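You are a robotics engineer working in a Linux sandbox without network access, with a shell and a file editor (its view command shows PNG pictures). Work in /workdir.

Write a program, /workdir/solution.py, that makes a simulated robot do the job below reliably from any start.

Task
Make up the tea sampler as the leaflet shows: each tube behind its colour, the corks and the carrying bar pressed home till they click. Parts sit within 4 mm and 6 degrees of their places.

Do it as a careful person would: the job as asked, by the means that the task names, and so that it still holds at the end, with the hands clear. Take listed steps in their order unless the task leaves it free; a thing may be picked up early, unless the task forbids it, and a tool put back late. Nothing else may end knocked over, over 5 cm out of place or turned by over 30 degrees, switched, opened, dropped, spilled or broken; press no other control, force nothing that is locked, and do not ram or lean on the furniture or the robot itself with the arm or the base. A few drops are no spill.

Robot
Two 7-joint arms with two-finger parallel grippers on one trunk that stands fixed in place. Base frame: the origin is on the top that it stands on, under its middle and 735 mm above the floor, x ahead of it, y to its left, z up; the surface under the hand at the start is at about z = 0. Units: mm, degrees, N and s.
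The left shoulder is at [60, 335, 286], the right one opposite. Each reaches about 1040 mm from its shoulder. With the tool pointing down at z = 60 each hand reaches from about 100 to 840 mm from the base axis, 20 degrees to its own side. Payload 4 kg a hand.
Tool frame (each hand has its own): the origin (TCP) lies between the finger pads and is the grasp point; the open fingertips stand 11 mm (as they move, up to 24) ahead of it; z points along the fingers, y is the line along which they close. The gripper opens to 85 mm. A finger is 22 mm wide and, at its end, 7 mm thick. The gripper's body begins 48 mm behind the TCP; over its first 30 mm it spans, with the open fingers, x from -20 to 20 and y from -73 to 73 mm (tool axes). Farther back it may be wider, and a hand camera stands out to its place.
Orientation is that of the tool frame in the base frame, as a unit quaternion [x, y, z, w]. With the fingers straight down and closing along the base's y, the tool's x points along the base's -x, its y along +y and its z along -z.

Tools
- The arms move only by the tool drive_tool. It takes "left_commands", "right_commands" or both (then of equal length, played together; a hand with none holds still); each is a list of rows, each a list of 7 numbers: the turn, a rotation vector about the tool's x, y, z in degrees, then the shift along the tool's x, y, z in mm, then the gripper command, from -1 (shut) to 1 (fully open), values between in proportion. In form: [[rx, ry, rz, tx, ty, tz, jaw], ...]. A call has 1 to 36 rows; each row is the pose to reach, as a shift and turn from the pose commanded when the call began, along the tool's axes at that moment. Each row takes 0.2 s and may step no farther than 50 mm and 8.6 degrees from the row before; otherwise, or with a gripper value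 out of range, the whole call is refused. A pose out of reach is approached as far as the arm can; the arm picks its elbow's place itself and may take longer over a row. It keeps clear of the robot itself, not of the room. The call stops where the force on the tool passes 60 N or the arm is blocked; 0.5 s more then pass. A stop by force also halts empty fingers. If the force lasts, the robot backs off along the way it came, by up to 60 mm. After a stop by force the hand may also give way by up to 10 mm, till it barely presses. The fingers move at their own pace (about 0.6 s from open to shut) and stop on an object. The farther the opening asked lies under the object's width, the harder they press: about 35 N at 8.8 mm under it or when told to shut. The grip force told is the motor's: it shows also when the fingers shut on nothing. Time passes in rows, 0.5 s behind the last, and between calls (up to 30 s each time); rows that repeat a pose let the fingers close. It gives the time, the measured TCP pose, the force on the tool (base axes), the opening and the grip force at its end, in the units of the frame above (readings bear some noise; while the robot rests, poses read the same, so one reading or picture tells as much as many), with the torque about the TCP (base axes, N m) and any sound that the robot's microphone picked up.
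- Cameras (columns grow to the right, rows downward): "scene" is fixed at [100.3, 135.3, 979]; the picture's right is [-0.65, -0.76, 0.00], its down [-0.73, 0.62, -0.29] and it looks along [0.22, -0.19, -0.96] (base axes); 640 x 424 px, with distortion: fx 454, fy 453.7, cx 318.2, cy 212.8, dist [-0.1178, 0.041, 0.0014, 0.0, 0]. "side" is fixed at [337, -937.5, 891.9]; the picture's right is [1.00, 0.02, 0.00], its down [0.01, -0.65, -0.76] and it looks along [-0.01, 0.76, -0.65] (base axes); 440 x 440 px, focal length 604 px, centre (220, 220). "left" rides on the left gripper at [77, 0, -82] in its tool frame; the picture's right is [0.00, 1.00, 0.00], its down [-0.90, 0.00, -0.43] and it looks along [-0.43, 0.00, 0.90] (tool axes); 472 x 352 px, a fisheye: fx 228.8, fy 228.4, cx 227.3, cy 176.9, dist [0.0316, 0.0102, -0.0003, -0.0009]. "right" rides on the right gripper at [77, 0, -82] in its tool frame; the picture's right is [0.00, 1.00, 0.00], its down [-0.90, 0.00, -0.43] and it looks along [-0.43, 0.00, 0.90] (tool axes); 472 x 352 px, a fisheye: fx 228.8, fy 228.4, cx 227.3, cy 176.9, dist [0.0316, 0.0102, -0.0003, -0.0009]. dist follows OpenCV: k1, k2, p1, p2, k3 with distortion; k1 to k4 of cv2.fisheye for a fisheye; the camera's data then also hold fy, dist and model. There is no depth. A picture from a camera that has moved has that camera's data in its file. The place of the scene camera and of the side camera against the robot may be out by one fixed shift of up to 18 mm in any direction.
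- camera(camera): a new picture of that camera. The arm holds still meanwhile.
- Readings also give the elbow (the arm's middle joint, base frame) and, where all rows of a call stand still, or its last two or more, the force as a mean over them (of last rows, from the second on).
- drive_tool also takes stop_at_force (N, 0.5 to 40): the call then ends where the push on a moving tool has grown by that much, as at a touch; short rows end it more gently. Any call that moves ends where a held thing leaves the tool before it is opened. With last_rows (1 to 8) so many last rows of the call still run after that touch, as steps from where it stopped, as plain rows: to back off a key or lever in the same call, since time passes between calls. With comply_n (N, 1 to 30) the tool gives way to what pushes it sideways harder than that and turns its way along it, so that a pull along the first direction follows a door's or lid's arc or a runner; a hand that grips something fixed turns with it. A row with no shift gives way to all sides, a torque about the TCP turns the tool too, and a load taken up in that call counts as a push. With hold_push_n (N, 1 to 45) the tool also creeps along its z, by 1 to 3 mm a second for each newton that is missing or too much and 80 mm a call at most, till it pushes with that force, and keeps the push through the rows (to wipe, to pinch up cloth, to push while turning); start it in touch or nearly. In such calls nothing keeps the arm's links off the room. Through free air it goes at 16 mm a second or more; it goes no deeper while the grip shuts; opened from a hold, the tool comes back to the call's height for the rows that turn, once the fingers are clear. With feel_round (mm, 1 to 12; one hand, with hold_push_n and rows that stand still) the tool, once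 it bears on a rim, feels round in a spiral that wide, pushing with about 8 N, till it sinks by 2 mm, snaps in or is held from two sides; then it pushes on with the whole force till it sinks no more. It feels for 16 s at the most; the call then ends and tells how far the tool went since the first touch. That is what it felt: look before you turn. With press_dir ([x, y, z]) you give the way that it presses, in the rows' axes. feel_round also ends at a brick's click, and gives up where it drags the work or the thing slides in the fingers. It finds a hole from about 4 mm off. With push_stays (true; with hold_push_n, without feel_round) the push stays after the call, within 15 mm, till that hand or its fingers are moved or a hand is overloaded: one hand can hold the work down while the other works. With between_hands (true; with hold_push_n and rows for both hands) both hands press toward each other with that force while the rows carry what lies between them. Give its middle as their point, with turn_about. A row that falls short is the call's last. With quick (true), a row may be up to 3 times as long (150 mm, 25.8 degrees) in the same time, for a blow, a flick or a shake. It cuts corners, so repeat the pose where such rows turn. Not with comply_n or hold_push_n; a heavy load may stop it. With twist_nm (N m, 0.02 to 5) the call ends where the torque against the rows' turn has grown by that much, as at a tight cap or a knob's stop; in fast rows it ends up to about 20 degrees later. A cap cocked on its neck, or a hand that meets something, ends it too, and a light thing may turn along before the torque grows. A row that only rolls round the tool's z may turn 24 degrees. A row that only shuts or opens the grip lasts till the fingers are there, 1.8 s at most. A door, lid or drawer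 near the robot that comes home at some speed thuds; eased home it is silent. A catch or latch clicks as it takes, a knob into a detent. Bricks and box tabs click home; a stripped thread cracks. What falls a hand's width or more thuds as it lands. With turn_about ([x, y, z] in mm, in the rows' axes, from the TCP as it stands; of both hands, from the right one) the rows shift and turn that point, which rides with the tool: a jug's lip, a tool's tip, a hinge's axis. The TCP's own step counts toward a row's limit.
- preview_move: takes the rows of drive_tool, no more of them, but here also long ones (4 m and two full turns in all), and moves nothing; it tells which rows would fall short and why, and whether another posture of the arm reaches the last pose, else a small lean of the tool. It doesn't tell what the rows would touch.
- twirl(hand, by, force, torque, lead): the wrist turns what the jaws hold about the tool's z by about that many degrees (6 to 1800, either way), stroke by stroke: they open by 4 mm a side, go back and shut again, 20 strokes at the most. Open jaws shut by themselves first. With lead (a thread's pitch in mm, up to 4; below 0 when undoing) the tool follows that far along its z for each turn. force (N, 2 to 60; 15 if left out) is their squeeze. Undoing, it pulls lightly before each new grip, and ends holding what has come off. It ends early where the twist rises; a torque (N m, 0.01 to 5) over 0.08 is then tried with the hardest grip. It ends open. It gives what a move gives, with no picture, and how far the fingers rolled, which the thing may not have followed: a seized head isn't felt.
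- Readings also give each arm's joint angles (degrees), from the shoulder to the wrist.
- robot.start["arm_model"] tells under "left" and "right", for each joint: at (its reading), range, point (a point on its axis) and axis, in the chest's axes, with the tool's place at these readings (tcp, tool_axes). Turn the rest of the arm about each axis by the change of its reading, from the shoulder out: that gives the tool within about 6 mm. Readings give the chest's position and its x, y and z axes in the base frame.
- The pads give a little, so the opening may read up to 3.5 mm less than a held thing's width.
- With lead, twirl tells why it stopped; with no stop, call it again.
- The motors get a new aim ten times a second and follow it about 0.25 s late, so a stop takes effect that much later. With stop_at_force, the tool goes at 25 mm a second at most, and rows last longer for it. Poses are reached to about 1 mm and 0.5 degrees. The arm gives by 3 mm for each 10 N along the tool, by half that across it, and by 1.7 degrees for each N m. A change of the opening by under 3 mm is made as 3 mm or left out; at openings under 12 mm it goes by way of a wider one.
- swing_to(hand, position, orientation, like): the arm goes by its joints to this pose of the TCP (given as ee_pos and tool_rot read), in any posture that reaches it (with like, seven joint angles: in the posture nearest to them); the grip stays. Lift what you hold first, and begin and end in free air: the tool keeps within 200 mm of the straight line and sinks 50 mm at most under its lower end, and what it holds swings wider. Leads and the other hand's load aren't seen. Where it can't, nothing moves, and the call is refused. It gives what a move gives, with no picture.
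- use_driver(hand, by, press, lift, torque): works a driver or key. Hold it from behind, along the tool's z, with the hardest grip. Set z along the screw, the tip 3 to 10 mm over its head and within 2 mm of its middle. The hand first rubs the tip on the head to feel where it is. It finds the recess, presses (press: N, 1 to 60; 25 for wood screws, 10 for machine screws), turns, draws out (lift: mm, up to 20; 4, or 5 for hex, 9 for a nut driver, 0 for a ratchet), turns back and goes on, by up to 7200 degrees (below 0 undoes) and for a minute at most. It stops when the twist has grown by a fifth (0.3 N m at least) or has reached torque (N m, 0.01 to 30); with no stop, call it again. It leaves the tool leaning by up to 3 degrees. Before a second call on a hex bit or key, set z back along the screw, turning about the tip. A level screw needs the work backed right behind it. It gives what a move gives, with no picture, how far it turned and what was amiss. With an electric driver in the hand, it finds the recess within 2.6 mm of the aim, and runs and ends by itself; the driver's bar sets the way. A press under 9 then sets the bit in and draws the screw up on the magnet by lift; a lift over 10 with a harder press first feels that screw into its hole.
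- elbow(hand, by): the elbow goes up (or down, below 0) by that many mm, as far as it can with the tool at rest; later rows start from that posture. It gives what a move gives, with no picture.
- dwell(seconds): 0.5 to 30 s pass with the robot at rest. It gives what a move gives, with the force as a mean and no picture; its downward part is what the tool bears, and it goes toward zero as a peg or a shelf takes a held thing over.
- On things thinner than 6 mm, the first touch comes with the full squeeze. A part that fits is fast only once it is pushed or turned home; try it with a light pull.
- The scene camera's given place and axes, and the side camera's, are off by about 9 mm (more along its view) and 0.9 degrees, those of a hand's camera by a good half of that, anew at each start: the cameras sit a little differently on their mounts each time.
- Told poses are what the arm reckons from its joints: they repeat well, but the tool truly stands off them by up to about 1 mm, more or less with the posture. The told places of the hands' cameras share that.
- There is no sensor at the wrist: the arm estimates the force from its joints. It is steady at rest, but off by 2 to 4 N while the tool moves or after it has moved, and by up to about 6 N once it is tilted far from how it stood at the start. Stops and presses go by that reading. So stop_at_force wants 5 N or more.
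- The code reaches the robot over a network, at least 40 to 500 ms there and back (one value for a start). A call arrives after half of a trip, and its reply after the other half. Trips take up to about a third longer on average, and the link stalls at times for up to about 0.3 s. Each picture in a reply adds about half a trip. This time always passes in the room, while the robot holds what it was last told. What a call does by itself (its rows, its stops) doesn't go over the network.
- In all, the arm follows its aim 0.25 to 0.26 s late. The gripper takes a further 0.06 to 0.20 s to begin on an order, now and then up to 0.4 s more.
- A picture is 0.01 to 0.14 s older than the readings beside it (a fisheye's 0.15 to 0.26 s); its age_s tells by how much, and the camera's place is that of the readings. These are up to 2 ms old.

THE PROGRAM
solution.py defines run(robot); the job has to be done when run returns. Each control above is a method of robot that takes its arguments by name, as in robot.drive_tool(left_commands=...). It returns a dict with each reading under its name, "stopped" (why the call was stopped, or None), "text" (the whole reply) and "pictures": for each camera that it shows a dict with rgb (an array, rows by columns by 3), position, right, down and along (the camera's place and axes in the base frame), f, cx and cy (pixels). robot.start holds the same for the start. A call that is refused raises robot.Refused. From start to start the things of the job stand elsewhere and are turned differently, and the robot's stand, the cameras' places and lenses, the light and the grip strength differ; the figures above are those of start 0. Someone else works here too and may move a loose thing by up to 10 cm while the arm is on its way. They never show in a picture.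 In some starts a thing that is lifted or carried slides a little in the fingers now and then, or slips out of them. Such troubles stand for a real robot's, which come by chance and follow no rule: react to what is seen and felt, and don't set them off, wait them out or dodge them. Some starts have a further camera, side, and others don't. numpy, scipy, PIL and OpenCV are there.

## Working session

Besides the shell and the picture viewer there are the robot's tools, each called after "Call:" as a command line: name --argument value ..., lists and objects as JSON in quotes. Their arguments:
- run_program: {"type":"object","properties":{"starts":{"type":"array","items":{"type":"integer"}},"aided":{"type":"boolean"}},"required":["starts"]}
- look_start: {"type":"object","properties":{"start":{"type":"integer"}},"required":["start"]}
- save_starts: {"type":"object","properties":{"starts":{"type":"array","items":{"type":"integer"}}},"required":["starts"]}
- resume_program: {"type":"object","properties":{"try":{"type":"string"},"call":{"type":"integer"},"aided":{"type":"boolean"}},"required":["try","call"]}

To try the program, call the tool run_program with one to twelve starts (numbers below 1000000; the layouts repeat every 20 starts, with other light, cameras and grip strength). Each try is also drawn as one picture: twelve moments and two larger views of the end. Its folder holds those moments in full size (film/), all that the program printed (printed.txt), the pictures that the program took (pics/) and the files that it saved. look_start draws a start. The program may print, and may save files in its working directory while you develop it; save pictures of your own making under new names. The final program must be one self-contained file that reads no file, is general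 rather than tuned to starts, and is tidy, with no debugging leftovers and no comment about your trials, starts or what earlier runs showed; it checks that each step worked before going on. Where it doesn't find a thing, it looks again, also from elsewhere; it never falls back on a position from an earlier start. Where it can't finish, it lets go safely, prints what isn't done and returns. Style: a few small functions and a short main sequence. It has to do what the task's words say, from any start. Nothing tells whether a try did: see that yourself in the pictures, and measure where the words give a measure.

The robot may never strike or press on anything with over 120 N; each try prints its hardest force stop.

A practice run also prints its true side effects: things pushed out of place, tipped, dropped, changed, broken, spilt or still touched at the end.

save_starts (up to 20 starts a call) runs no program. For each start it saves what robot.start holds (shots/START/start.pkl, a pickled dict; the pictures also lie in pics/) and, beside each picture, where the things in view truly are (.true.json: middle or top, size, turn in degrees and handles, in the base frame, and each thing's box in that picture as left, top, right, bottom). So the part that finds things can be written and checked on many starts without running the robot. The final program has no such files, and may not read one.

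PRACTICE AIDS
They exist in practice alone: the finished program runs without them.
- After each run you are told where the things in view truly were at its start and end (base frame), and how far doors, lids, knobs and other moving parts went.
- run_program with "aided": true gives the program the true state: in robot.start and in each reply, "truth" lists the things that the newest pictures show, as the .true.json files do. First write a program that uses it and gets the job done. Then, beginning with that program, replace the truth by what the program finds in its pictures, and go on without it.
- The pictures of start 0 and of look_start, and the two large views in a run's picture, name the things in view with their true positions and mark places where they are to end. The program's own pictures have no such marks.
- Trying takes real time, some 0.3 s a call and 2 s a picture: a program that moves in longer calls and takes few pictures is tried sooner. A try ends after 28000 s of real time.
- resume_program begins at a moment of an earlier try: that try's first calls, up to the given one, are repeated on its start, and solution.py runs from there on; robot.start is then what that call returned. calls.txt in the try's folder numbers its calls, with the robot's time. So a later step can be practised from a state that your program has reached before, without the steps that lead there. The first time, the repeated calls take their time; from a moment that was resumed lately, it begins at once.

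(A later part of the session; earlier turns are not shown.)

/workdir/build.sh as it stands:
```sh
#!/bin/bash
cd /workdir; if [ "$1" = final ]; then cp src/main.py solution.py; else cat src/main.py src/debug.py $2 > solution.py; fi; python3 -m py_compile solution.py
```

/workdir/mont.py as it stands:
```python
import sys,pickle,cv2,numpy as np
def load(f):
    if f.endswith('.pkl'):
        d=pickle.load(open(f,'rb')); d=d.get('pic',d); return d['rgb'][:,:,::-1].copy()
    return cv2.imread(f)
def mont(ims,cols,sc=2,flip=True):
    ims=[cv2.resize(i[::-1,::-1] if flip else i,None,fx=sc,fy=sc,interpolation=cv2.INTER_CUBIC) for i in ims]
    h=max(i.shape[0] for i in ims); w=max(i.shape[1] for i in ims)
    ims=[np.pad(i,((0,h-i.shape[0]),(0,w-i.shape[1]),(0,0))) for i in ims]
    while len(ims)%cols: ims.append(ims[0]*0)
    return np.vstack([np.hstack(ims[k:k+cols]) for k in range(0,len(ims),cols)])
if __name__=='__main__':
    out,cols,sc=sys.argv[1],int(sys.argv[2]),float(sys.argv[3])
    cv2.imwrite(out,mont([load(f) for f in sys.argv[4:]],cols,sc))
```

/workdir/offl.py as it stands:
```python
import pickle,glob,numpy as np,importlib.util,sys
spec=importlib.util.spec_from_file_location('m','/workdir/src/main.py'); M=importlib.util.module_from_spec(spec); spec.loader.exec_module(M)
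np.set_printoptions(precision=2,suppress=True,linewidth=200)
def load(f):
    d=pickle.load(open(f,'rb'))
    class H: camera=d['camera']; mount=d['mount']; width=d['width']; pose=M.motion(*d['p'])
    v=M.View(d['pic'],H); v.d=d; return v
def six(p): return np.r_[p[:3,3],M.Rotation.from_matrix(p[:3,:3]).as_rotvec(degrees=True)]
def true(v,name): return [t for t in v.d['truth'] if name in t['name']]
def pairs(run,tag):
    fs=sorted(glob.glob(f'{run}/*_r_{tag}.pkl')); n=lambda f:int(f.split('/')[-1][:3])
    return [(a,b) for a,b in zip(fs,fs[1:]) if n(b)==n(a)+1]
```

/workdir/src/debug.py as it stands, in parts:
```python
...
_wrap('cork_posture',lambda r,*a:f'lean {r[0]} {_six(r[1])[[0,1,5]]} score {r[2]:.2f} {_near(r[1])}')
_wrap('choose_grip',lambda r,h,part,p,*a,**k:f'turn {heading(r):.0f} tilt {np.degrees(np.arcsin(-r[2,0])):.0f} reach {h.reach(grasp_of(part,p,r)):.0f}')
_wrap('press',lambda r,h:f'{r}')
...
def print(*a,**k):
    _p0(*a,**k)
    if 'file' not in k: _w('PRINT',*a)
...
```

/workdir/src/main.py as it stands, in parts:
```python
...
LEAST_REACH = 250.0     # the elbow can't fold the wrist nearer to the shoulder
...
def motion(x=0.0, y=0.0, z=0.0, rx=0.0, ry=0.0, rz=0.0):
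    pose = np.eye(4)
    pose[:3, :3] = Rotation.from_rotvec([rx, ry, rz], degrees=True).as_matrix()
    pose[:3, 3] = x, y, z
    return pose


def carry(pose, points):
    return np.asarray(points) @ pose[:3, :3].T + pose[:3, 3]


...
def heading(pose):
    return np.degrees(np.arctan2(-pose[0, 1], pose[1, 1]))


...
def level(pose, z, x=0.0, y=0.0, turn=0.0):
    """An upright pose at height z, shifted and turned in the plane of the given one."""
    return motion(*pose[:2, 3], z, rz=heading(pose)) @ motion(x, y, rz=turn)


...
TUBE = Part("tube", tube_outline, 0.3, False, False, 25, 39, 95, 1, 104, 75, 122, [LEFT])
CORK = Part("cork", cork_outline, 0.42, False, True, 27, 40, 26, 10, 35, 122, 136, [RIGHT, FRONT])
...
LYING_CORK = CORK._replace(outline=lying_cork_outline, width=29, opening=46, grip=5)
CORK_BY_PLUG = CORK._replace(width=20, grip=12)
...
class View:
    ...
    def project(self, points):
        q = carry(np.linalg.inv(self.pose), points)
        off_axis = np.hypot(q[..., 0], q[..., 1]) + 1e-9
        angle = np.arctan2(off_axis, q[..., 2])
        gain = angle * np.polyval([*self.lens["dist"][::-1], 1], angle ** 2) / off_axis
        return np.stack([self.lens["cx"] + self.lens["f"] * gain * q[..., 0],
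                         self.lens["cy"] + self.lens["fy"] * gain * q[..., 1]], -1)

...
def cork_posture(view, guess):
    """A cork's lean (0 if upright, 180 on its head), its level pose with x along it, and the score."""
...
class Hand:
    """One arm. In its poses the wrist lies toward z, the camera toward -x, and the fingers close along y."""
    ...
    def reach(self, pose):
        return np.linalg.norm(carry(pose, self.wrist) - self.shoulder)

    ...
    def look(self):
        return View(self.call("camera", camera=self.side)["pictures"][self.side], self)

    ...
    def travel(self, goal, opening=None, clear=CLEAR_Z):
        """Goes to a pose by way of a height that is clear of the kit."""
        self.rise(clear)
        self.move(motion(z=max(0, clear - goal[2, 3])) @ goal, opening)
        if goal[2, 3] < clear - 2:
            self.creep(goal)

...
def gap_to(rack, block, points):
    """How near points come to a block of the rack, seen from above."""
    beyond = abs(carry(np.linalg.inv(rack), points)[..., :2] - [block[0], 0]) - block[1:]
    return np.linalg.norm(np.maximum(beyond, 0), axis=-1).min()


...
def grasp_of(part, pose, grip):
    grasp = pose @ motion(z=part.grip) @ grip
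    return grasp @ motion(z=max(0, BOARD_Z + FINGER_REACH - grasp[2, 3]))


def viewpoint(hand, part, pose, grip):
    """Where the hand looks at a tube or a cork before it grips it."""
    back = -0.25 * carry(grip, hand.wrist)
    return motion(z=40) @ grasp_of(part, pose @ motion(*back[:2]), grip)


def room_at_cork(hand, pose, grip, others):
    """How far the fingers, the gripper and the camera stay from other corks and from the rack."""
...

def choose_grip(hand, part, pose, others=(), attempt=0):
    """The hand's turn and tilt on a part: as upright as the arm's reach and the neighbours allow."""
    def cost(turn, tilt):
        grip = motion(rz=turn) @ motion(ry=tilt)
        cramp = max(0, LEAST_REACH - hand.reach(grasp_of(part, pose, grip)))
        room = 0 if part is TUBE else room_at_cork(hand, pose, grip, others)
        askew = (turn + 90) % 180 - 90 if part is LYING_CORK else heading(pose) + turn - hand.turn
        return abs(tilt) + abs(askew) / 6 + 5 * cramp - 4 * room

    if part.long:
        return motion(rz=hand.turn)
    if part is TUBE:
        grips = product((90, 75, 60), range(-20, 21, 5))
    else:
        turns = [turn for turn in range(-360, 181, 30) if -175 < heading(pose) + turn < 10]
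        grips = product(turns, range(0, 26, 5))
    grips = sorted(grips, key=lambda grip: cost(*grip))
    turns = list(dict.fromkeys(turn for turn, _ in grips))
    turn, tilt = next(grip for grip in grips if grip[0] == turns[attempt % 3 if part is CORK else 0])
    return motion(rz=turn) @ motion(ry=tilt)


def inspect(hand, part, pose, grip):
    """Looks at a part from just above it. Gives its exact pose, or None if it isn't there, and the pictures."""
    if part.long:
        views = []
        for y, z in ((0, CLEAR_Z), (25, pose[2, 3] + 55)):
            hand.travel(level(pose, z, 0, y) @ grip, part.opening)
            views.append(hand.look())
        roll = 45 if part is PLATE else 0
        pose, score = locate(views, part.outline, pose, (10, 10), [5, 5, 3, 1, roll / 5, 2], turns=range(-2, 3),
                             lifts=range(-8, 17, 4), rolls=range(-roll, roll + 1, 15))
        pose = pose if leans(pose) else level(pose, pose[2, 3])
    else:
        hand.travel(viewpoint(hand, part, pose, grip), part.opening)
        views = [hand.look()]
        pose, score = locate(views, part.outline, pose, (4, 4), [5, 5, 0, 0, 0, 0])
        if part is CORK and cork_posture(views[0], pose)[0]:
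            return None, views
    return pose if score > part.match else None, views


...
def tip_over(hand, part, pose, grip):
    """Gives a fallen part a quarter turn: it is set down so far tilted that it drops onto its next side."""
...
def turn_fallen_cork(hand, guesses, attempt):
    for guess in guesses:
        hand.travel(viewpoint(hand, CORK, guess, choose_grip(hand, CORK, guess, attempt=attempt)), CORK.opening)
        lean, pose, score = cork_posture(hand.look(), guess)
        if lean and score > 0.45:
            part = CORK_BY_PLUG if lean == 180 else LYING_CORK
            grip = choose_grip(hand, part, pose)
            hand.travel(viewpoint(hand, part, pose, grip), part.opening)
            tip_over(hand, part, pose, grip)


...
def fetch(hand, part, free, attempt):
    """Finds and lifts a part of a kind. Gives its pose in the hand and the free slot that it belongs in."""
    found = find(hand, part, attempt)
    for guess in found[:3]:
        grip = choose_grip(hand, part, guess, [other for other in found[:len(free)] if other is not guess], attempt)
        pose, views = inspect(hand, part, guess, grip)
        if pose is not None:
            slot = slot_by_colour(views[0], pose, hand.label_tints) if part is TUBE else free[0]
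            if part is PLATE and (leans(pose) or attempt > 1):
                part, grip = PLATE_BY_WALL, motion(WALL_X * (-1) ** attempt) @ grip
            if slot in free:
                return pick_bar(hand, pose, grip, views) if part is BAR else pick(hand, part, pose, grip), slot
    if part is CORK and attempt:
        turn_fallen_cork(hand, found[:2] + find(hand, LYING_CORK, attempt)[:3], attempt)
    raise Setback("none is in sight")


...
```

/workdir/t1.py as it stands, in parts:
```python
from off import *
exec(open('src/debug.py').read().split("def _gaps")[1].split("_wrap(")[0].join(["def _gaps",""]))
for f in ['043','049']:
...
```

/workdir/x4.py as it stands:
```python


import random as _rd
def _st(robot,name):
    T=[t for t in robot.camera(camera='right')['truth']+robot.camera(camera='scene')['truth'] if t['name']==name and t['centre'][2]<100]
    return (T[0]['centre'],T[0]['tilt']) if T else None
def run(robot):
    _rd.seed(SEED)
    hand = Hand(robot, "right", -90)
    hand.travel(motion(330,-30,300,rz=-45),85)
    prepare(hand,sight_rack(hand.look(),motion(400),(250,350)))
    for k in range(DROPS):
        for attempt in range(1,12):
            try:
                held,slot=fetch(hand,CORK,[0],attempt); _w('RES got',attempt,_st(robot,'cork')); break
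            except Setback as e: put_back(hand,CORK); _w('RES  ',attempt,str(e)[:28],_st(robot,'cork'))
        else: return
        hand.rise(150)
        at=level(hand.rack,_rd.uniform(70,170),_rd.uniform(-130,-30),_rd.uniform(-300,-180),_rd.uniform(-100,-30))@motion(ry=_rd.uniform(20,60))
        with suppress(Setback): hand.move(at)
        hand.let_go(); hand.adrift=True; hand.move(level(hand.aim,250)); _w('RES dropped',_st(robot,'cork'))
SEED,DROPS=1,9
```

```bash
cd /workdir && cp src/main.py src/main_v5.py && python3 - <<'EOF'
import re
s=open('src/main.py').read()
s=s.replace('''    """How near points come to a block of the rack, seen from above."""
    beyond = abs(carry(np.linalg.inv(rack), points)[..., :2] - [block[0], 0]) - block[1:]
    return np.linalg.norm(np.maximum(beyond, 0), axis=-1).min()
''','''    """How near points come to a block of the rack, seen from above. Inside it the gap is below zero."""
    beyond = abs(carry(np.linalg.inv(rack), points)[..., :2] - [block[0], 0]) - block[1:]
    return (np.linalg.norm(np.maximum(beyond, 0), axis=-1) + np.minimum(beyond.max(-1), 0)).min()
''')
old=s[s.index('def choose_grip'):s.index('def inspect')]
new='''def choose_grip(hand, part, pose, others=(), attempt=0):
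    """The hand's turn and tilt on a part, as upright as the reach and the neighbours allow. None if it has no room."""
    if part.long:
        return motion(rz=hand.turn)
    if part is TUBE:
        choices = product((90, 75, 60), range(-20, 21, 5))
    else:
        choices = product([turn for turn in range(-390, 196, 15) if -200 < heading(pose) + turn < 20], range(0, 26, 5))
    options = []
    for turn, tilt in choices:
        grip = motion(rz=turn) @ motion(ry=tilt)
        cramp = max(0, LEAST_REACH - hand.reach(grasp_of(part, pose, grip)))
        room = 0 if part is TUBE else room_at_cork(hand, pose, grip, others)
        askew = abs(heading(pose) + turn - hand.turn) / 6
        if room > -3 and (part is not LYING_CORK or (turn + 15) % 180 <= 30):
            options.append((abs(tilt) + askew + 5 * cramp - 4 * room + 30 * (part is LYING_CORK and turn % 180 > 0), turn, tilt))
    return None


'''
open('/tmp/new.txt','w').write(new)
EOF
cat > g1.py <<'EOF'
import pickle,glob,json,numpy as np,importlib.util,sys
def mod(p):
    spec=importlib.util.spec_from_file_location('m',p); M=importlib.util.module_from_spec(spec); spec.loader.exec_module(M); return M
A=mod('src/main_v5.py'); 
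class R: pass
for st in range(20):
    r=R(); r.start=pickle.load(open(f'shots/{st}/start.pkl','rb'))
    T={}
    for f in glob.glob(f'shots/{st}/pics/*.true.json'):
        d=json.load(open(f)); d=d if isinstance(d,list) else d.get('things',d)
        for t in d: T[(t['name'],tuple(t['centre']))]=t
    corks=[t['centre'] for t in T.values() if t['name']=='cork']
    b=[t['centre'] for t in T.values() if 'board' in t['name']][0]
    h=A.Hand(r,'right',-90); h.rack=A.motion(b[0]+70.3,b[1],33)
    P=[A.motion(c[0],c[1],35) for c in corks]
    out=[]
    for p in P:
        g=A.choose_grip(h,A.CORK,p,[q for q in P if q is not p])
        out.append((np.round(p[:2,3]-h.rack[:2,3]).astype(int).tolist(),round(A.heading(g)),round(np.degrees(np.arcsin(-g[2,0]))),round(A.room_at_cork(h,p,g,[q for q in P if q is not p]),1),round(h.reach(A.grasp_of(A.CORK,p,g)))))
    print(st,sorted(out))
EOF
python3 g1.py
```

```text
0 [([-124, -187], -90, 0, 6, 288), ([-120, -320], -90, 0, 6, 254), ([-120, -260], -90, 0, 6, 263), ([-40, -290], -90, 0, 6, 334), ([-40, -230], -90, 0, 6, 346)]
1 [([-120, -320], -90, 0, 6, 259), ([-120, -260], -90, 0, 6, 279), ([-106, -192], -90, 0, 6, 326), ([-40, -290], -90, 0, 6, 342), ([-40, -230], -90, 0, 6, 363)]
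2 [([-126, -305], -90, 0, 6, 249), ([-120, -260], -90, 0, 6, 263), ([-120, -200], -90, 0, 6, 285), ([-40, -290], -90, 0, 6, 333), ([-40, -230], -90, 0, 6, 346)]
3 [([-120, -320], -90, 0, 6, 253), ([-106, -251], -90, 0, 6, 278), ([-102, -189], -90, 0, 6, 305), ([-40, -290], -90, 0, 6, 333), ([-40, -230], -90, 0, 6, 345)]
4 [([-120, -320], -90, 0, 6, 255), ([-120, -260], -90, 0, 6, 264), ([-116, -209], -90, 0, 6, 285), ([-45, -219], -90, 0, 6, 345), ([-40, -290], -90, 0, 6, 334)]
5 [([-138, -315], -60, 5, 6, 252), ([-129, -206], -90, 0, 6, 300), ([-120, -260], -90, 0, 6, 280), ([-40, -290], -90, 0, 6, 343), ([-40, -230], -90, 0, 6, 363)]
6 [([-120, -320], -90, 0, 6, 251), ([-120, -200], -90, 0, 6, 257), ([-105, -262], -90, 0, 6, 261), ([-43, -241], -90, 0, 6, 323), ([-40, -290], -90, 0, 6, 324)]
7 [([-120, -320], -90, 0, 6, 254), ([-118, -183], -90, 0, 6, 295), ([-101, -253], -90, 0, 6, 283), ([-40, -290], -90, 0, 6, 334), ([-40, -230], -90, 0, 6, 347)]
8 [([-120, -320], -60, 20, 6, 251), ([-120, -260], -30, 5, 6, 249), ([-120, -200], -90, 0, 6, 272), ([-40, -290], -90, 0, 6, 294), ([-40, -230], -90, 0, 6, 318)]
9 [([-120, -320], -60, 20, 6, 251), ([-120, -200], -90, 0, 6, 272), ([-112, -260], -30, 5, 6, 256), ([-40, -230], -90, 0, 6, 318), ([-30, -281], -90, 0, 6, 306)]
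10 [([-120, -320], -90, 0, 6, 264), ([-120, -260], -90, 5, 6, 253), ([-120, -200], -60, 5, 6, 258), ([-40, -290], -90, 0, 6, 330), ([-40, -230], -90, 0, 6, 323)]
11 [([-135, -190], -30, 10, 6, 261), ([-120, -320], -30, 10, 6, 250), ([-120, -260], -30, 10, 6, 253), ([-40, -290], -90, 0, 6, 286), ([-40, -230], -90, 0, 6, 300)]
12 [([-133, -304], -60, 5, np.float64(3.8), 254), ([-120, -260], -90, 0, 6, 263), ([-120, -200], -90, 0, 6, 285), ([-40, -290], -90, 0, 6, 334), ([-40, -230], -90, 0, 6, 346)]
13 [([-139, -322], -60, 5, 6, 249), ([-120, -260], -90, 0, 6, 264), ([-120, -200], -90, 0, 6, 285), ([-56, -285], -90, 0, 6, 319), ([-40, -230], -90, 0, 6, 347)]
14 [([-130, -193], -90, 0, 6, 260), ([-120, -320], -90, 0, 6, 257), ([-120, -260], -90, 0, 6, 255), ([-40, -290], -90, 0, 6, 332), ([-40, -230], -90, 0, 6, 336)]
15 [([-120, -260], -90, 0, 6, 263), ([-120, -200], -90, 0, 6, 285), ([-115, -333], -90, 0, 6, 258), ([-40, -290], -90, 0, 6, 334), ([-40, -230], -90, 0, 6, 346)]
16 [([-124, -212], -60, 5, 6, 255), ([-120, -320], -90, 0, 6, 264), ([-120, -260], -90, 5, 6, 254), ([-40, -290], -90, 0, 6, 330), ([-40, -230], -90, 0, 6, 324)]
17 [([-120, -260], -90, 0, 6, 249), ([-120, -200], -90, 0, 6, 261), ([-102, -338], -90, 0, 6, 272), ([-33, -302], -90, 0, 6, 334), ([-24, -228], -60, 0, 6, 346)]
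18 [([-120, -260], -90, 0, 6, 263), ([-120, -200], -90, 0, 6, 285), ([-110, -330], -90, 0, 6, 263), ([-40, -230], -90, 0, 6, 346), ([-31, -292], -90, 0, 6, 342)]
19 [([-132, -220], -60, 5, 6, 249), ([-120, -320], -90, 0, 6, 251), ([-120, -260], -60, 5, 6, 259), ([-40, -230], -90, 0, 6, 327), ([-34, -280], -90, 0, 6, 330)]
```

```bash
cd /workdir && python3 - <<'EOF'
s=open('src/main.py').read()
s=s.replace('''    """How near points come to a block of the rack, seen from above."""
    beyond = abs(carry(np.linalg.inv(rack), points)[..., :2] - [block[0], 0]) - block[1:]
    return np.linalg.norm(np.maximum(beyond, 0), axis=-1).min()
''','''    """How near points come to a block of the rack, seen from above."""
    beyond = abs(carry(np.linalg.inv(rack), points)[..., :2] - [block[0], 0]) - block[1:]
    return np.linalg.norm(np.maximum(beyond, 0), axis=-1).min()
''')
old=s[s.index('def choose_grip'):s.index('def inspect')]
new='''def choose_grip(hand, part, pose, others=(), attempt=0):
    """The hand's turn and tilt on a part, as upright as reach and neighbours allow. None if there is no room."""
    if part.long:
        return motion(rz=hand.turn)
    if part is TUBE:
        choices = product((90, 75, 60), range(-20, 21, 5))
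    else:
        choices = product([turn for turn in range(-390, 211, 15) if -205 < heading(pose) + turn < 20], range(0, 26, 5))
    options = []
    for turn, tilt in choices:
        grip = motion(rz=turn) @ motion(ry=tilt)
        cramp = max(0, LEAST_REACH - hand.reach(grasp_of(part, pose, grip)))
        room = 0 if part is TUBE else room_at_cork(hand, pose, grip, others)
        askew = 6 * ((turn + 90) % 180 - 90) if part is LYING_CORK else heading(pose) + turn - hand.turn
        if room > -3:
            options.append((abs(tilt) + abs(askew) / 6 + 5 * cramp - 4 * room, turn, grip))
    options.sort(key=lambda option: option[0])
    turns = list(dict.fromkeys(turn for _, turn, _ in options))[:3 if part is CORK else 1]
    return next((grip for _, turn, grip in options if turn == turns[attempt % len(turns)]), None)


'''
s=s.replace(old,new)
s=s.replace('''        hand.travel(viewpoint(hand, CORK, guess, choose_grip(hand, CORK, guess, attempt=attempt)), CORK.opening)
        lean, pose, score = cork_posture(hand.look(), guess)
        if lean and score > 0.45:
            part = CORK_BY_PLUG if lean == 180 else LYING_CORK
            grip = choose_grip(hand, part, pose)
            hand.travel(viewpoint(hand, part, pose, grip), part.opening)
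            tip_over(hand, part, pose, grip)
''','''        grip = choose_grip(hand, CORK, guess, attempt=attempt)
        if grip is None:
            continue
        hand.travel(viewpoint(hand, CORK, guess, grip), CORK.opening)
        lean, pose, score = cork_posture(hand.look(), guess)
        part = CORK_BY_PLUG if lean == 180 else LYING_CORK
        grip = choose_grip(hand, part, pose)
        if lean and score > 0.45 and grip is not None:
            hand.travel(viewpoint(hand, part, pose, grip), part.opening)
            tip_over(hand, part, pose, grip)
''')
s=s.replace('''        pose, views = inspect(hand, part, guess, grip)
        if pose is not None:
''','''        pose, views = (None, []) if grip is None else inspect(hand, part, guess, grip)
        if pose is not None:
''')
open('src/main.py','w').write(s)
d=open('src/debug.py').read()
d=d.replace("lambda r,h,part,p,*a,**k:f'turn","lambda r,h,part,p,*a,**k:'none' if r is None else f'turn")
open('src/debug.py','w').write(d)
EOF
sed -i "s#src/main_v5.py#src/main.py#" g1.py; time python3 g1.py | awk '{print}' | grep -v "^[0-4] \|^7 \|^15 \|^18 \|^14 "
cat > g2.py <<'EOF'
import pickle,numpy as np,offl
A=offl.M
class R: pass
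r=R(); r.start=pickle.load(open('shots/11/start.pkl','rb'))
h=A.Hand(r,'right',-90); h.rack=A.motion(421,-4,33)
for y in range(-175,-60,8):
    row=[]
    for x in range(-90,70,10):
        p=A.level(h.rack,35,x,y)
        if A.gap_to(h.rack,A.BASE,p[:3,3])<12: row.append('   ####'); continue
        g=A.choose_grip(h,A.CORK,p)
        row.append('      -' if g is None else f'{A.heading(g):4.0f}/{np.degrees(np.arcsin(-g[2,0])):2.0f}')
    print(y,''.join(row))
EOF
python3 g2.py
```

```text
5 [([-138, -315], -60, 5, 6, 252), ([-129, -206], -90, 0, 6, 300), ([-120, -260], -90, 0, 6, 280), ([-40, -290], -90, 0, 6, 343), ([-40, -230], -90, 0, 6, 363)]
6 [([-120, -320], -90, 0, 6, 251), ([-120, -200], -90, 0, 6, 257), ([-105, -262], -90, 0, 6, 261), ([-43, -241], -90, 0, 6, 323), ([-40, -290], -90, 0, 6, 324)]
8 [([-120, -320], -45, 15, 6, 254), ([-120, -260], -45, 10, 6, 252), ([-120, -200], -90, 0, 6, 272), ([-40, -290], -90, 0, 6, 294), ([-40, -230], -90, 0, 6, 318)]
9 [([-120, -320], -45, 15, 6, 255), ([-120, -200], -90, 0, 6, 272), ([-112, -260], -45, 5, 6, 250), ([-40, -230], -90, 0, 6, 318), ([-30, -281], -90, 0, 6, 306)]
10 [([-120, -320], -90, 0, 6, 264), ([-120, -260], -90, 5, 6, 253), ([-120, -200], -75, 5, 6, 252), ([-40, -290], -90, 0, 6, 330), ([-40, -230], -90, 0, 6, 323)]
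11 [([-135, -190], -15, 5, 6, 254), ([-120, -320], -30, 10, 6, 250), ([-120, -260], -30, 10, 6, 253), ([-40, -290], -90, 0, 6, 286), ([-40, -230], -90, 0, 6, 300)]
12 [([-133, -304], -75, 10, 6, 255), ([-120, -260], -90, 0, 6, 263), ([-120, -200], -90, 0, 6, 285), ([-40, -290], -90, 0, 6, 334), ([-40, -230], -90, 0, 6, 346)]
13 [([-139, -322], -75, 10, 6, 252), ([-120, -260], -90, 0, 6, 264), ([-120, -200], -90, 0, 6, 285), ([-56, -285], -90, 0, 6, 319), ([-40, -230], -90, 0, 6, 347)]
16 [([-124, -212], -60, 5, 6, 255), ([-120, -320], -90, 0, 6, 264), ([-120, -260], -90, 5, 6, 254), ([-40, -290], -90, 0, 6, 330), ([-40, -230], -90, 0, 6, 324)]
17 [([-120, -260], -90, 0, 6, 249), ([-120, -200], -90, 0, 6, 261), ([-102, -338], -90, 0, 6, 272), ([-33, -302], -90, 0, 6, 334), ([-24, -228], -75, 0, 6, 346)]
19 [([-132, -220], -45, 5, 6, 255), ([-120, -320], -90, 0, 6, 251), ([-120, -260], -75, 5, 6, 253), ([-40, -230], -90, 0, 6, 327), ([-34, -280], -90, 0, 6, 330)]
-175  -90/-0 -90/-0 -90/-0 -90/-0 -90/-0 -75/-0 -75/-0-150/-0 -60/-0-135/-0-120/-0 -30/-0-105/-0-105/-0 -90/-0 -90/-0
-167  -90/-0 -90/-0 -90/-0 -90/-0 -90/-0 -90/-0 -75/-0 -75/-0-135/-0-120/-0 -45/-0-105/-0-105/-0 -90/-0 -90/-0 -90/-0
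-159  -90/-0 -90/-0 -90/-0 -90/-0 -90/-0 -90/-0      -      -      -      -      -      -      - -90/-0 -90/-0 -90/-0
-151  -90/-0-105/-0-105/-0 -90/-0      -      -      -      -      -      -      -      -      - 165/ 5 165/-0-180/-0
-143  -90/-0 -15/-0  -0/-0-105/-0   ####   ####   ####   ####   ####   ####   ####   ####   ####   #### 165/-0-180/-0
-135  -90/-0 -15/-0  -0/-0   ####   ####   ####   ####   ####   ####   ####   ####   ####   ####   #### 165/-0-180/-0
-127  -90/-0 -15/-0  -0/-0   ####   ####   ####   ####   ####   ####   ####   ####   ####   ####   #### 165/-0-180/-0
-119  -90/-0 -15/-0  -0/-0   ####   ####   ####   ####   ####   ####   ####   ####   ####   ####   ####-180/-0-180/-0
-111  -90/-0 -15/-0  -0/-0   ####   ####   ####   ####   ####   ####   ####   ####   ####   ####   ####-180/-0-180/-0
-103  -90/-0 -15/-0  -0/-0   ####   ####   ####   ####   ####   ####   ####   ####   ####   ####   ####-180/-0-180/-0
-95  -90/-0 -15/-0  -0/-0   ####   ####   ####   ####   ####   ####   ####   ####   ####   ####   ####-180/-0-180/-0
-87  -90/-0 -15/-0  -0/-0   ####   ####   ####   ####   ####   ####   ####   ####   ####   ####   ####-180/-0-180/-0
-79  -90/-0 -15/-0  -0/-0   ####   ####   ####   ####   ####   ####   ####   ####   ####   ####   ####-180/-0-180/-0
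-71  -90/-0 -15/-0  -0/-0   ####   ####   ####   ####   ####   ####   ####   ####   ####   ####   ####-180/-0-180/-0
-63  -90/-0 -15/-0  -0/-0   ####   ####   ####   ####   ####   ####   ####   ####   ####   ####   ####-180/-0-180/-0
real	0m1.820s
user	0m1.939s
sys	0m0.061s
```

```bash
cd /workdir && sed -i 's/^        else: return$/        else: hand.rise(240); return/' x4.py && ./build.sh dev x4.py
```

```text
(no output)
```

Call:
resume_program --try "028_start131" --call 294 --aided true

```text
start 131: the program ran to its end; ended at 1621 s after 640 calls; force stops 0; side effects: none; picture: runs/035_start131/film.png
truly, at the start (base frame, mm): hole plate middle [263.0, 13.0, 21.0], turned -92.0 degrees; green tea tube middle [241.0, 196.0, 57.0], turned -90.0 degrees; yellow tea tube middle [241.0, 316.0, 57.0], turned -90.0 degrees; red tea tube middle [341.0, 226.0, 57.0], turned -90.0 degrees; blue tea tube middle [241.0, 256.0, 57.0], turned -90.0 degrees; white tea tube middle [341.0, 286.0, 57.0], turned -90.0 degrees; cork middle [236.0, -194.0, 22.0], turned -42.0 degrees; cork middle [251.0, -264.0, 22.0], turned -90.0 degrees; cork middle [251.0, -324.0, 22.0], turned -90.0 degrees; cork middle [331.0, -234.0, 22.0], turned -90.0 degrees; cork middle [331.0, -294.0, 22.0], turned -90.0 degrees; carrying bar middle [191.0, -4.0, 26.0], turned -90.0 degrees; sampler leaflet middle [574.0, -116.0, 133.0], turned -92.0 degrees; sampler rack middle [363.0, -4.0, 79.0], turned -90.0 degrees; sampler work board middle [301.0, -4.0, 16.0], turned -90.0 degrees
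truly, at the end (base frame, mm): hole plate middle [371.0, -4.0, 71.0], turned -90.0 degrees; green tea tube middle [370.0, 81.0, 75.0], turned -90.0 degrees; yellow tea tube middle [371.0, 39.0, 75.0], turned -90.0 degrees; red tea tube middle [372.0, -4.0, 75.0], turned -90.0 degrees; blue tea tube middle [372.0, -48.0, 75.0], turned -90.0 degrees; white tea tube middle [372.0, -90.0, 75.0], turned -90.0 degrees; cork middle [372.0, -48.0, 123.0], turned -101.0 degrees; cork middle [372.0, -4.0, 123.0], turned -151.0 degrees; cork middle [330.0, -311.0, 22.0], turned -35.0 degrees; cork middle [372.0, -90.0, 123.0], turned -90.0 degrees; cork middle [371.0, 39.0, 123.0], turned -90.0 degrees; carrying bar middle [157.0, 0.0, 20.0], turned -105.0 degrees; sampler leaflet middle [574.0, -116.0, 133.0], turned -92.0 degrees; sampler rack middle [364.0, -4.0, 79.0], turned -90.0 degrees; sampler work board middle [301.0, -4.0, 16.0], turned -90.0 degrees
```

```bash
cd /workdir && grep "RES\|cork_posture\|touch" runs/035_start131/log.txt | cut -c1-200
```

```text
    cork_posture lean 0 [ 251.05 -324.23   -0.1 ] score 0.70 TRUE cork d [ 0.05 -0.23  0.  ] yaw -90.0 tilt 0
RES got 1 ([251.0, -324.0, 53.0], 0)
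RES dropped ([320.0, -193.0, 22.0], 0)
    cork_posture lean 0 [ 319.48 -193.4    -0.1 ] score 0.58 TRUE cork d [-0.52 -0.4   0.  ] yaw -164.0 tilt 0
RES got 1 ([321.0, -194.0, 52.0], 1)
RES dropped ([315.0, -153.0, 22.0], 180)
    cork_posture lean 0 [ 310.7  -154.64   -0.1 ] score 0.50 TRUE cork d [-4.3  -1.64  0.  ] yaw 154.0 tilt 180
#69 598.8 r pick  {'stop_at_force': 12} [317.1, -155.6, 75.0] F [0.6, 0.0, 0.8] w 40.0 0.1 el [ 274 -290  646] j 12 32 -26 122 16 39 146 ['stopped in row 3 (right hand): touch']
RES   1 something is in the hand's w ([315.0, -153.0, 22.0], 180)
    cork_posture lean 180 [ 315.29 -152.41   -0.1 ] score 0.56 TRUE cork d [0.29 0.59 0.  ] yaw 154.0 tilt 180
    cork_posture lean 180 [ 314.33 -152.73   -0.1 ] score 0.66 TRUE cork d [-0.67  0.27  0.  ] yaw 154.0 tilt 180
    cork_posture lean 180 [ 314.63 -153.01   -0.1 ] score 0.52 TRUE cork d [-0.37 -0.01  0.  ] yaw 154.0 tilt 180
#109 684.8 r tip_over  {'stop_at_force': 6} [290.5, -290.2, 34.1] F [-0.6, 0.0, 2.5] w 20.4 29.3 el [ 182 -712  413] j -71 73 -32 122 -16 45 153 ['stopped in row 10 (right hand): touch']
RES   2 it lay the wrong way up and  ([290.0, -272.0, 22.0], 94)
    cork_posture lean 94 [ 290.89 -271.86  -90.1 ] score 0.78 TRUE cork d [ 0.89  0.14 -6.  ] yaw 179.0 tilt 94
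    cork_posture lean 94 [ 290.42 -271.56  -90.1 ] score 0.75 TRUE cork d [ 0.42  0.44 -6.  ] yaw 179.0 tilt 94
#147 761.6 r tip_over  {'stop_at_force': 6} [290.3, -290.1, 30.6] F [-0.9, 2.2, 2.3] w 26.8 29.9 el [ 190 -709  415] j -70 73 -30 122 -19 45 156 ['stopped in row 12 (right hand): touch']
RES   3 it lay the wrong way up and  ([290.0, -281.0, 22.0], 0)
    cork_posture lean 0 [ 291.35 -281.56   -0.1 ] score 0.68 TRUE cork d [ 1.35 -0.56  0.  ] yaw -148.0 tilt 0
RES got 4 ([290.0, -281.0, 52.0], 1)
RES dropped ([270.0, -241.0, 22.0], 180)
    cork_posture lean 180 [ 269.86 -241.41   -0.1 ] score 0.72 TRUE cork d [-0.14 -0.41  0.  ] yaw 136.0 tilt 180
    cork_posture lean 180 [ 269.92 -241.53   -0.1 ] score 0.75 TRUE cork d [-0.08 -0.53  0.  ] yaw 136.0 tilt 180
#205 878.4 r tip_over  {'stop_at_force': 6} [290.2, -290.1, 36.7] F [-0.1, 0.5, 2.4] w 20.4 29.5 el [ 186 -709  418] j -71 72 -31 122 -18 46 154 ['stopped in row 9 (right hand): touch']
RES   1 it lay the wrong way up and  ([291.0, -279.0, 22.0], 71)
    cork_posture lean 71 [ 291.62 -278.62 -105.1 ] score 0.81 TRUE cork d [ 0.62  0.38 -5.  ] yaw -75.0 tilt 71
    cork_posture lean 0 [194.25 121.24  -0.1 ] score 0.51 TRUE carrying bar d [  3.25 125.24   1.  ] yaw -90.0 tilt 0
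RES   2 the fingers missed it ([291.0, -279.0, 22.0], 71)
    cork_posture lean 71 [ 291.2  -278.36 -105.1 ] score 0.77 TRUE cork d [ 0.2   0.64 -6.  ] yaw -75.0 tilt 71
    cork_posture lean 71 [ 291.31 -278.72 -105.1 ] score 0.81 TRUE cork d [ 0.31  0.28 -6.  ] yaw -75.0 tilt 71
#263 994.1 r tip_over  {'stop_at_force': 6} [290.4, -290.6, 29.9] F [-0.9, -0.2, 1.8] w 26.8 29.7 el [ 191 -709  415] j -70 73 -30 122 -19 45 156 ['stopped in row 13 (right hand): touch']
RES   3 it lay the wrong way up and  ([291.0, -274.0, 22.0], 0)
    cork_posture lean 0 [ 292.7  -275.07   -0.1 ] score 0.67 TRUE cork d [ 1.7  -1.07  0.  ] yaw -78.0 tilt 0
RES got 4 ([292.0, -274.0, 53.0], 1)
RES dropped ([234.0, -166.0, 22.0], 71)
    cork_posture lean 0 [ 231.88 -150.51   -0.1 ] score 0.51 TRUE cork d [-2.12 15.49 -5.  ] yaw -58.0 tilt 71
RES   1 the fingers missed it ([240.0, -170.0, 22.0], 94)
    cork_posture lean 0 [ 240.54 -160.32   -0.1 ] score 0.43 TRUE cork d [ 0.54  9.68 -6.  ] yaw -92.0 tilt 94
    cork_posture lean 71 [ 255.91 -120.15   89.9 ] score 0.38 TRUE cork d [15.91 49.85 -6.  ] yaw -92.0 tilt 94
    cork_posture lean 0 [ 236.44 -158.76   -0.1 ] score 0.48 TRUE cork d [-3.56 11.24 -6.  ] yaw -92.0 tilt 94
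    cork_posture lean 94 [ 237.95 -170.32   -0.1 ] score 0.43 TRUE cork d [-2.05 -0.32 -6.  ] yaw -92.0 tilt 94
    cork_posture lean 0 [ 242.53 -152.68   -0.1 ] score 0.35 TRUE cork d [ 2.53 17.32 -6.  ] yaw -92.0 tilt 94
    cork_posture lean 94 [ 240.06 -165.33   -0.1 ] score 0.45 TRUE cork d [ 0.06  4.67 -6.  ] yaw -92.0 tilt 94
    cork_posture lean 94 [144.96 -13.68 164.9 ] score 0.39 TRUE carrying bar d [-13.04 -13.68  -6.  ] yaw -105.0 tilt 14
    cork_posture lean 94 [137.63 -95.67 -15.1 ] score 0.48 TRUE carrying bar d [-20.37 -95.67  -6.  ] yaw -105.0 tilt 14
#355 1167.7 r pick  {'stop_at_force': 8} [138.2, -95.5, 46.5] F [0.2, 0.0, 2.9] w 45.6 0.0 el [ 125 -158  664] j 71 26 -0 143 1 11 -87 ['stopped in row 7 (right hand): touch']
RES   2 the fingers didn't get down  ([240.0, -170.0, 22.0], 94)
RES   3 the right arm fell short ([240.0, -170.0, 22.0], 94)
    cork_posture lean 0 [ 237.1  -158.44   -0.1 ] score 0.59 TRUE cork d [-2.9  11.56 -6.  ] yaw -92.0 tilt 94
RES got 4 ([242.0, -171.0, 53.0], 77)
RES dropped ([296.0, -194.0, 23.0], 94)
    cork_posture lean 94 [ 296.02 -193.69   14.9 ] score 0.64 TRUE cork d [ 0.02  0.31 -7.  ] yaw -76.0 tilt 94
    cork_posture lean 0 [ 292.08 -184.02   -0.1 ] score 0.52 TRUE cork d [-3.92  9.98 -7.  ] yaw -76.0 tilt 94
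    cork_posture lean 94 [ 296.11 -193.82   14.9 ] score 0.58 TRUE cork d [ 0.11  0.18 -7.  ] yaw -76.0 tilt 94
#417 1312.0 r tip_over  {'stop_at_force': 6} [290.1, -290.4, 31.9] F [0.4, 0.9, 1.6] w 26.4 30.0 el [ 192 -708  416] j -70 72 -29 122 -19 46 156 ['stopped in row 12 (right hand): touch']
RES   1 it lay the wrong way up and  ([289.0, -281.0, 22.0], 180)
    cork_posture lean 180 [ 288.65 -280.71   -0.1 ] score 0.74 TRUE cork d [-0.35  0.29  0.  ] yaw -29.0 tilt 180
    cork_posture lean 94 [138.14 -90.87 -15.1 ] score 0.43 TRUE carrying bar d [-18.86 -90.87  -5.  ] yaw -105.0 tilt 14
    cork_posture lean 180 [ 290.06 -280.41   -0.1 ] score 0.73 TRUE cork d [1.06 0.59 0.  ] yaw -29.0 tilt 180
#459 1399.2 r tip_over  {'stop_at_force': 6} [290.5, -290.2, 35.6] F [-1.3, 0.1, 2.5] w 20.0 29.5 el [ 202 -700  427] j -68 71 -27 122 -22 47 159 ['stopped in row 9 (right hand): touch']
RES   2 it lay the wrong way up and  ([288.0, -271.0, 22.0], 94)
    cork_posture lean 0 [ 289.39 -259.67   -0.1 ] score 0.65 TRUE cork d [ 1.39 11.33 -6.  ] yaw -12.0 tilt 94
RES got 3 ([289.0, -271.0, 53.0], 93)
RES dropped ([213.0, -241.0, 22.0], 180)
    cork_posture lean 0 [ 209.56 -238.38   -0.1 ] score 0.77 TRUE cork d [-3.44  2.62  0.  ] yaw 26.0 tilt 180
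RES got 1 ([213.0, -238.0, 52.0], 180)
RES dropped ([225.0, -243.0, 22.0], 0)
    cork_posture lean 0 [ 224.92 -242.87   -0.1 ] score 0.64 TRUE cork d [-0.08  0.13  0.  ] yaw 107.0 tilt 0
RES got 1 ([225.0, -243.0, 53.0], 1)
RES dropped ([308.0, -213.0, 22.0], 71)
    cork_posture lean 71 [ 308.28 -212.56  -60.1 ] score 0.68 TRUE cork d [ 0.28  0.44 -5.  ] yaw 34.0 tilt 71
    cork_posture lean 71 [ 308.12 -212.89  -60.1 ] score 0.73 TRUE cork d [ 0.12  0.11 -5.  ] yaw 34.0 tilt 71
#557 1578.9 r tip_over  {'stop_at_force': 6} [289.6, -290.1, 29.8] F [0.0, 1.1, 2.6] w 26.4 30.1 el [ 191 -709  413] j -70 73 -30 122 -19 45 155 ['stopped in row 13 (right hand): touch']
RES   1 it lay the wrong way up and  ([291.0, -274.0, 22.0], 0)
    cork_posture lean 0 [ 289.93 -274.09   -0.1 ] score 0.63 TRUE cork d [-1.07 -0.09  0.  ] yaw 8.0 tilt 0
RES got 2 ([291.0, -274.0, 52.0], 1)
RES dropped ([330.0, -311.0, 22.0], 180)
```

```bash
cd /workdir && grep -B2 "cork_posture" runs/035_start131/log.txt | grep "PIC\|cork_posture" | awk '/PIC/{p=$3} /cork_posture/{print p,$0}' | cut -c1-170; cat p9.py
```

```text
013_r_inspect     cork_posture lean 0 [ 251.05 -324.23   -0.1 ] score 0.70 TRUE cork d [ 0.05 -0.23  0.  ] yaw -90.0 tilt 0
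018_r_inspect     cork_posture lean 0 [ 319.48 -193.4    -0.1 ] score 0.58 TRUE cork d [-0.52 -0.4   0.  ] yaw -164.0 tilt 0
023_r_inspect     cork_posture lean 0 [ 310.7  -154.64   -0.1 ] score 0.50 TRUE cork d [-4.3  -1.64  0.  ] yaw 154.0 tilt 180
028_r_inspect     cork_posture lean 180 [ 315.29 -152.41   -0.1 ] score 0.56 TRUE cork d [0.29 0.59 0.  ] yaw 154.0 tilt 180
029_r_inspect     cork_posture lean 180 [ 314.33 -152.73   -0.1 ] score 0.66 TRUE cork d [-0.67  0.27  0.  ] yaw 154.0 tilt 180
034_r_turn_fallen_cork     cork_posture lean 180 [ 314.63 -153.01   -0.1 ] score 0.52 TRUE cork d [-0.37 -0.01  0.  ] yaw 154.0 tilt 180
039_r_inspect     cork_posture lean 94 [ 290.89 -271.86  -90.1 ] score 0.78 TRUE cork d [ 0.89  0.14 -6.  ] yaw 179.0 tilt 94
044_r_turn_fallen_cork     cork_posture lean 94 [ 290.42 -271.56  -90.1 ] score 0.75 TRUE cork d [ 0.42  0.44 -6.  ] yaw 179.0 tilt 94
049_r_inspect     cork_posture lean 0 [ 291.35 -281.56   -0.1 ] score 0.68 TRUE cork d [ 1.35 -0.56  0.  ] yaw -148.0 tilt 0
054_r_inspect     cork_posture lean 180 [ 269.86 -241.41   -0.1 ] score 0.72 TRUE cork d [-0.14 -0.41  0.  ] yaw 136.0 tilt 180
059_r_turn_fallen_cork     cork_posture lean 180 [ 269.92 -241.53   -0.1 ] score 0.75 TRUE cork d [-0.08 -0.53  0.  ] yaw 136.0 tilt 180
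064_r_inspect     cork_posture lean 71 [ 291.62 -278.62 -105.1 ] score 0.81 TRUE cork d [ 0.62  0.38 -5.  ] yaw -75.0 tilt 71
065_r_inspect     cork_posture lean 0 [194.25 121.24  -0.1 ] score 0.51 TRUE carrying bar d [  3.25 125.24   1.  ] yaw -90.0 tilt 0
070_r_inspect     cork_posture lean 71 [ 291.2  -278.36 -105.1 ] score 0.77 TRUE cork d [ 0.2   0.64 -6.  ] yaw -75.0 tilt 71
075_r_turn_fallen_cork     cork_posture lean 71 [ 291.31 -278.72 -105.1 ] score 0.81 TRUE cork d [ 0.31  0.28 -6.  ] yaw -75.0 tilt 71
080_r_inspect     cork_posture lean 0 [ 292.7  -275.07   -0.1 ] score 0.67 TRUE cork d [ 1.7  -1.07  0.  ] yaw -78.0 tilt 0
085_r_inspect     cork_posture lean 0 [ 231.88 -150.51   -0.1 ] score 0.51 TRUE cork d [-2.12 15.49 -5.  ] yaw -58.0 tilt 71
090_r_inspect     cork_posture lean 0 [ 240.54 -160.32   -0.1 ] score 0.43 TRUE cork d [ 0.54  9.68 -6.  ] yaw -92.0 tilt 94
091_r_inspect     cork_posture lean 71 [ 255.91 -120.15   89.9 ] score 0.38 TRUE cork d [15.91 49.85 -6.  ] yaw -92.0 tilt 94
092_r_inspect     cork_posture lean 0 [ 236.44 -158.76   -0.1 ] score 0.48 TRUE cork d [-3.56 11.24 -6.  ] yaw -92.0 tilt 94
097_r_turn_fallen_cork     cork_posture lean 94 [ 237.95 -170.32   -0.1 ] score 0.43 TRUE cork d [-2.05 -0.32 -6.  ] yaw -92.0 tilt 94
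098_r_turn_fallen_cork     cork_posture lean 0 [ 242.53 -152.68   -0.1 ] score 0.35 TRUE cork d [ 2.53 17.32 -6.  ] yaw -92.0 tilt 94
099_r_turn_fallen_cork     cork_posture lean 94 [ 240.06 -165.33   -0.1 ] score 0.45 TRUE cork d [ 0.06  4.67 -6.  ] yaw -92.0 tilt 94
100_r_turn_fallen_cork     cork_posture lean 94 [144.96 -13.68 164.9 ] score 0.39 TRUE carrying bar d [-13.04 -13.68  -6.  ] yaw -105.0 tilt 14
101_r_turn_fallen_cork     cork_posture lean 94 [137.63 -95.67 -15.1 ] score 0.48 TRUE carrying bar d [-20.37 -95.67  -6.  ] yaw -105.0 tilt 14
106_r_inspect     cork_posture lean 0 [ 237.1  -158.44   -0.1 ] score 0.59 TRUE cork d [-2.9  11.56 -6.  ] yaw -92.0 tilt 94
111_r_inspect     cork_posture lean 94 [ 296.02 -193.69   14.9 ] score 0.64 TRUE cork d [ 0.02  0.31 -7.  ] yaw -76.0 tilt 94
112_r_inspect     cork_posture lean 0 [ 292.08 -184.02   -0.1 ] score 0.52 TRUE cork d [-3.92  9.98 -7.  ] yaw -76.0 tilt 94
117_r_turn_fallen_cork     cork_posture lean 94 [ 296.11 -193.82   14.9 ] score 0.58 TRUE cork d [ 0.11  0.18 -7.  ] yaw -76.0 tilt 94
122_r_inspect     cork_posture lean 180 [ 288.65 -280.71   -0.1 ] score 0.74 TRUE cork d [-0.35  0.29  0.  ] yaw -29.0 tilt 180
123_r_inspect     cork_posture lean 94 [138.14 -90.87 -15.1 ] score 0.43 TRUE carrying bar d [-18.86 -90.87  -5.  ] yaw -105.0 tilt 14
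128_r_turn_fallen_cork     cork_posture lean 180 [ 290.06 -280.41   -0.1 ] score 0.73 TRUE cork d [1.06 0.59 0.  ] yaw -29.0 tilt 180
133_r_inspect     cork_posture lean 0 [ 289.39 -259.67   -0.1 ] score 0.65 TRUE cork d [ 1.39 11.33 -6.  ] yaw -12.0 tilt 94
138_r_inspect     cork_posture lean 0 [ 209.56 -238.38   -0.1 ] score 0.77 TRUE cork d [-3.44  2.62  0.  ] yaw 26.0 tilt 180
143_r_inspect     cork_posture lean 0 [ 224.92 -242.87   -0.1 ] score 0.64 TRUE cork d [-0.08  0.13  0.  ] yaw 107.0 tilt 0
148_r_inspect     cork_posture lean 71 [ 308.28 -212.56  -60.1 ] score 0.68 TRUE cork d [ 0.28  0.44 -5.  ] yaw 34.0 tilt 71
153_r_turn_fallen_cork     cork_posture lean 71 [ 308.12 -212.89  -60.1 ] score 0.73 TRUE cork d [ 0.12  0.11 -5.  ] yaw 34.0 tilt 71
158_r_inspect     cork_posture lean 0 [ 289.93 -274.09   -0.1 ] score 0.63 TRUE cork d [-1.07 -0.09  0.  ] yaw 8.0 tilt 0
from offl import *
import collections,time
from multiprocessing import Pool
def one(r0):
    v=load(r0['f']); T=true(v,'cork'); t=min(T,key=lambda t:np.linalg.norm(np.array(t['centre'][:2])-v.hand[:2,3]))
    g=M.motion(*t['centre'][:2],35)@M.motion(3,-4); t0=time.time()
    lean,p,s=M.cork_posture(v,g); dt=time.time()-t0
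    gh=M.cork_posture(v,M.level(v.hand,35,-45,40))
    ok=min(np.linalg.norm(np.array(u['centre'][:2])-gh[1][:2,3]) for u in T)>30
    return t['tilt'],lean,s,np.linalg.norm(p[:2,3]-t['centre'][:2]),dt,gh[0],gh[2] if ok else 0
if __name__=='__main__':
    R=pickle.load(open('posture.pkl','rb'))
    with Pool(2) as p: O=p.map(one,R)
    cl=lambda t:{0:'up',180:'down'}.get(t,'lie')
    for c in('up','down','lie'):
        S=[o for o in O if cl(o[0])==c]
        print(c,dict(collections.Counter(cl(o[1]) for o in S)),'score',np.percentile([o[2] for o in S],[0,10,25,50]),'err',np.percentile([o[3] for o in S],[50,90,100]),'t',np.mean([o[4] for o in S]))
    print('ghost',sorted([(round(o[6],2),o[5]) for o in O])[-12:])
```

```bash
cd /workdir && cat > crop.py <<'EOF'
import sys,cv2
from offl import *
from mont import mont
def crop(f,r=40,sc=4):
    v=load(f); T=[t for t in true(v,'cork') if t['centre'][2]<60] if v.d['truth'] else []
    c=min(T,key=lambda t:np.linalg.norm(np.array(t['centre'][:2])-v.hand[:2,3]))['centre']
    u=v.project(np.array(c,float)); im=cv2.getRectSubPix(v.lens['rgb'][:,:,::-1].copy(),(2*r,2*r),tuple(map(float,u)))
    im=cv2.resize(im,None,fx=sc,fy=sc,interpolation=cv2.INTER_CUBIC)[::-1,::-1].copy(); cv2.putText(im,f.split('/')[-1][:3],(5,20),0,.6,(0,0,255),2); return im
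if __name__=='__main__':
    import glob
    cv2.imwrite('v/a.png',mont([crop(glob.glob(f'{sys.argv[1]}/{int(n):03d}_*.pkl')[0]) for n in sys.argv[2:]],5,1,False))
EOF
python3 crop.py runs/035_start131 13 23 28 138 143 85 90 92 97 99 106 112 133 39 54; nproc
```

```text
2
```

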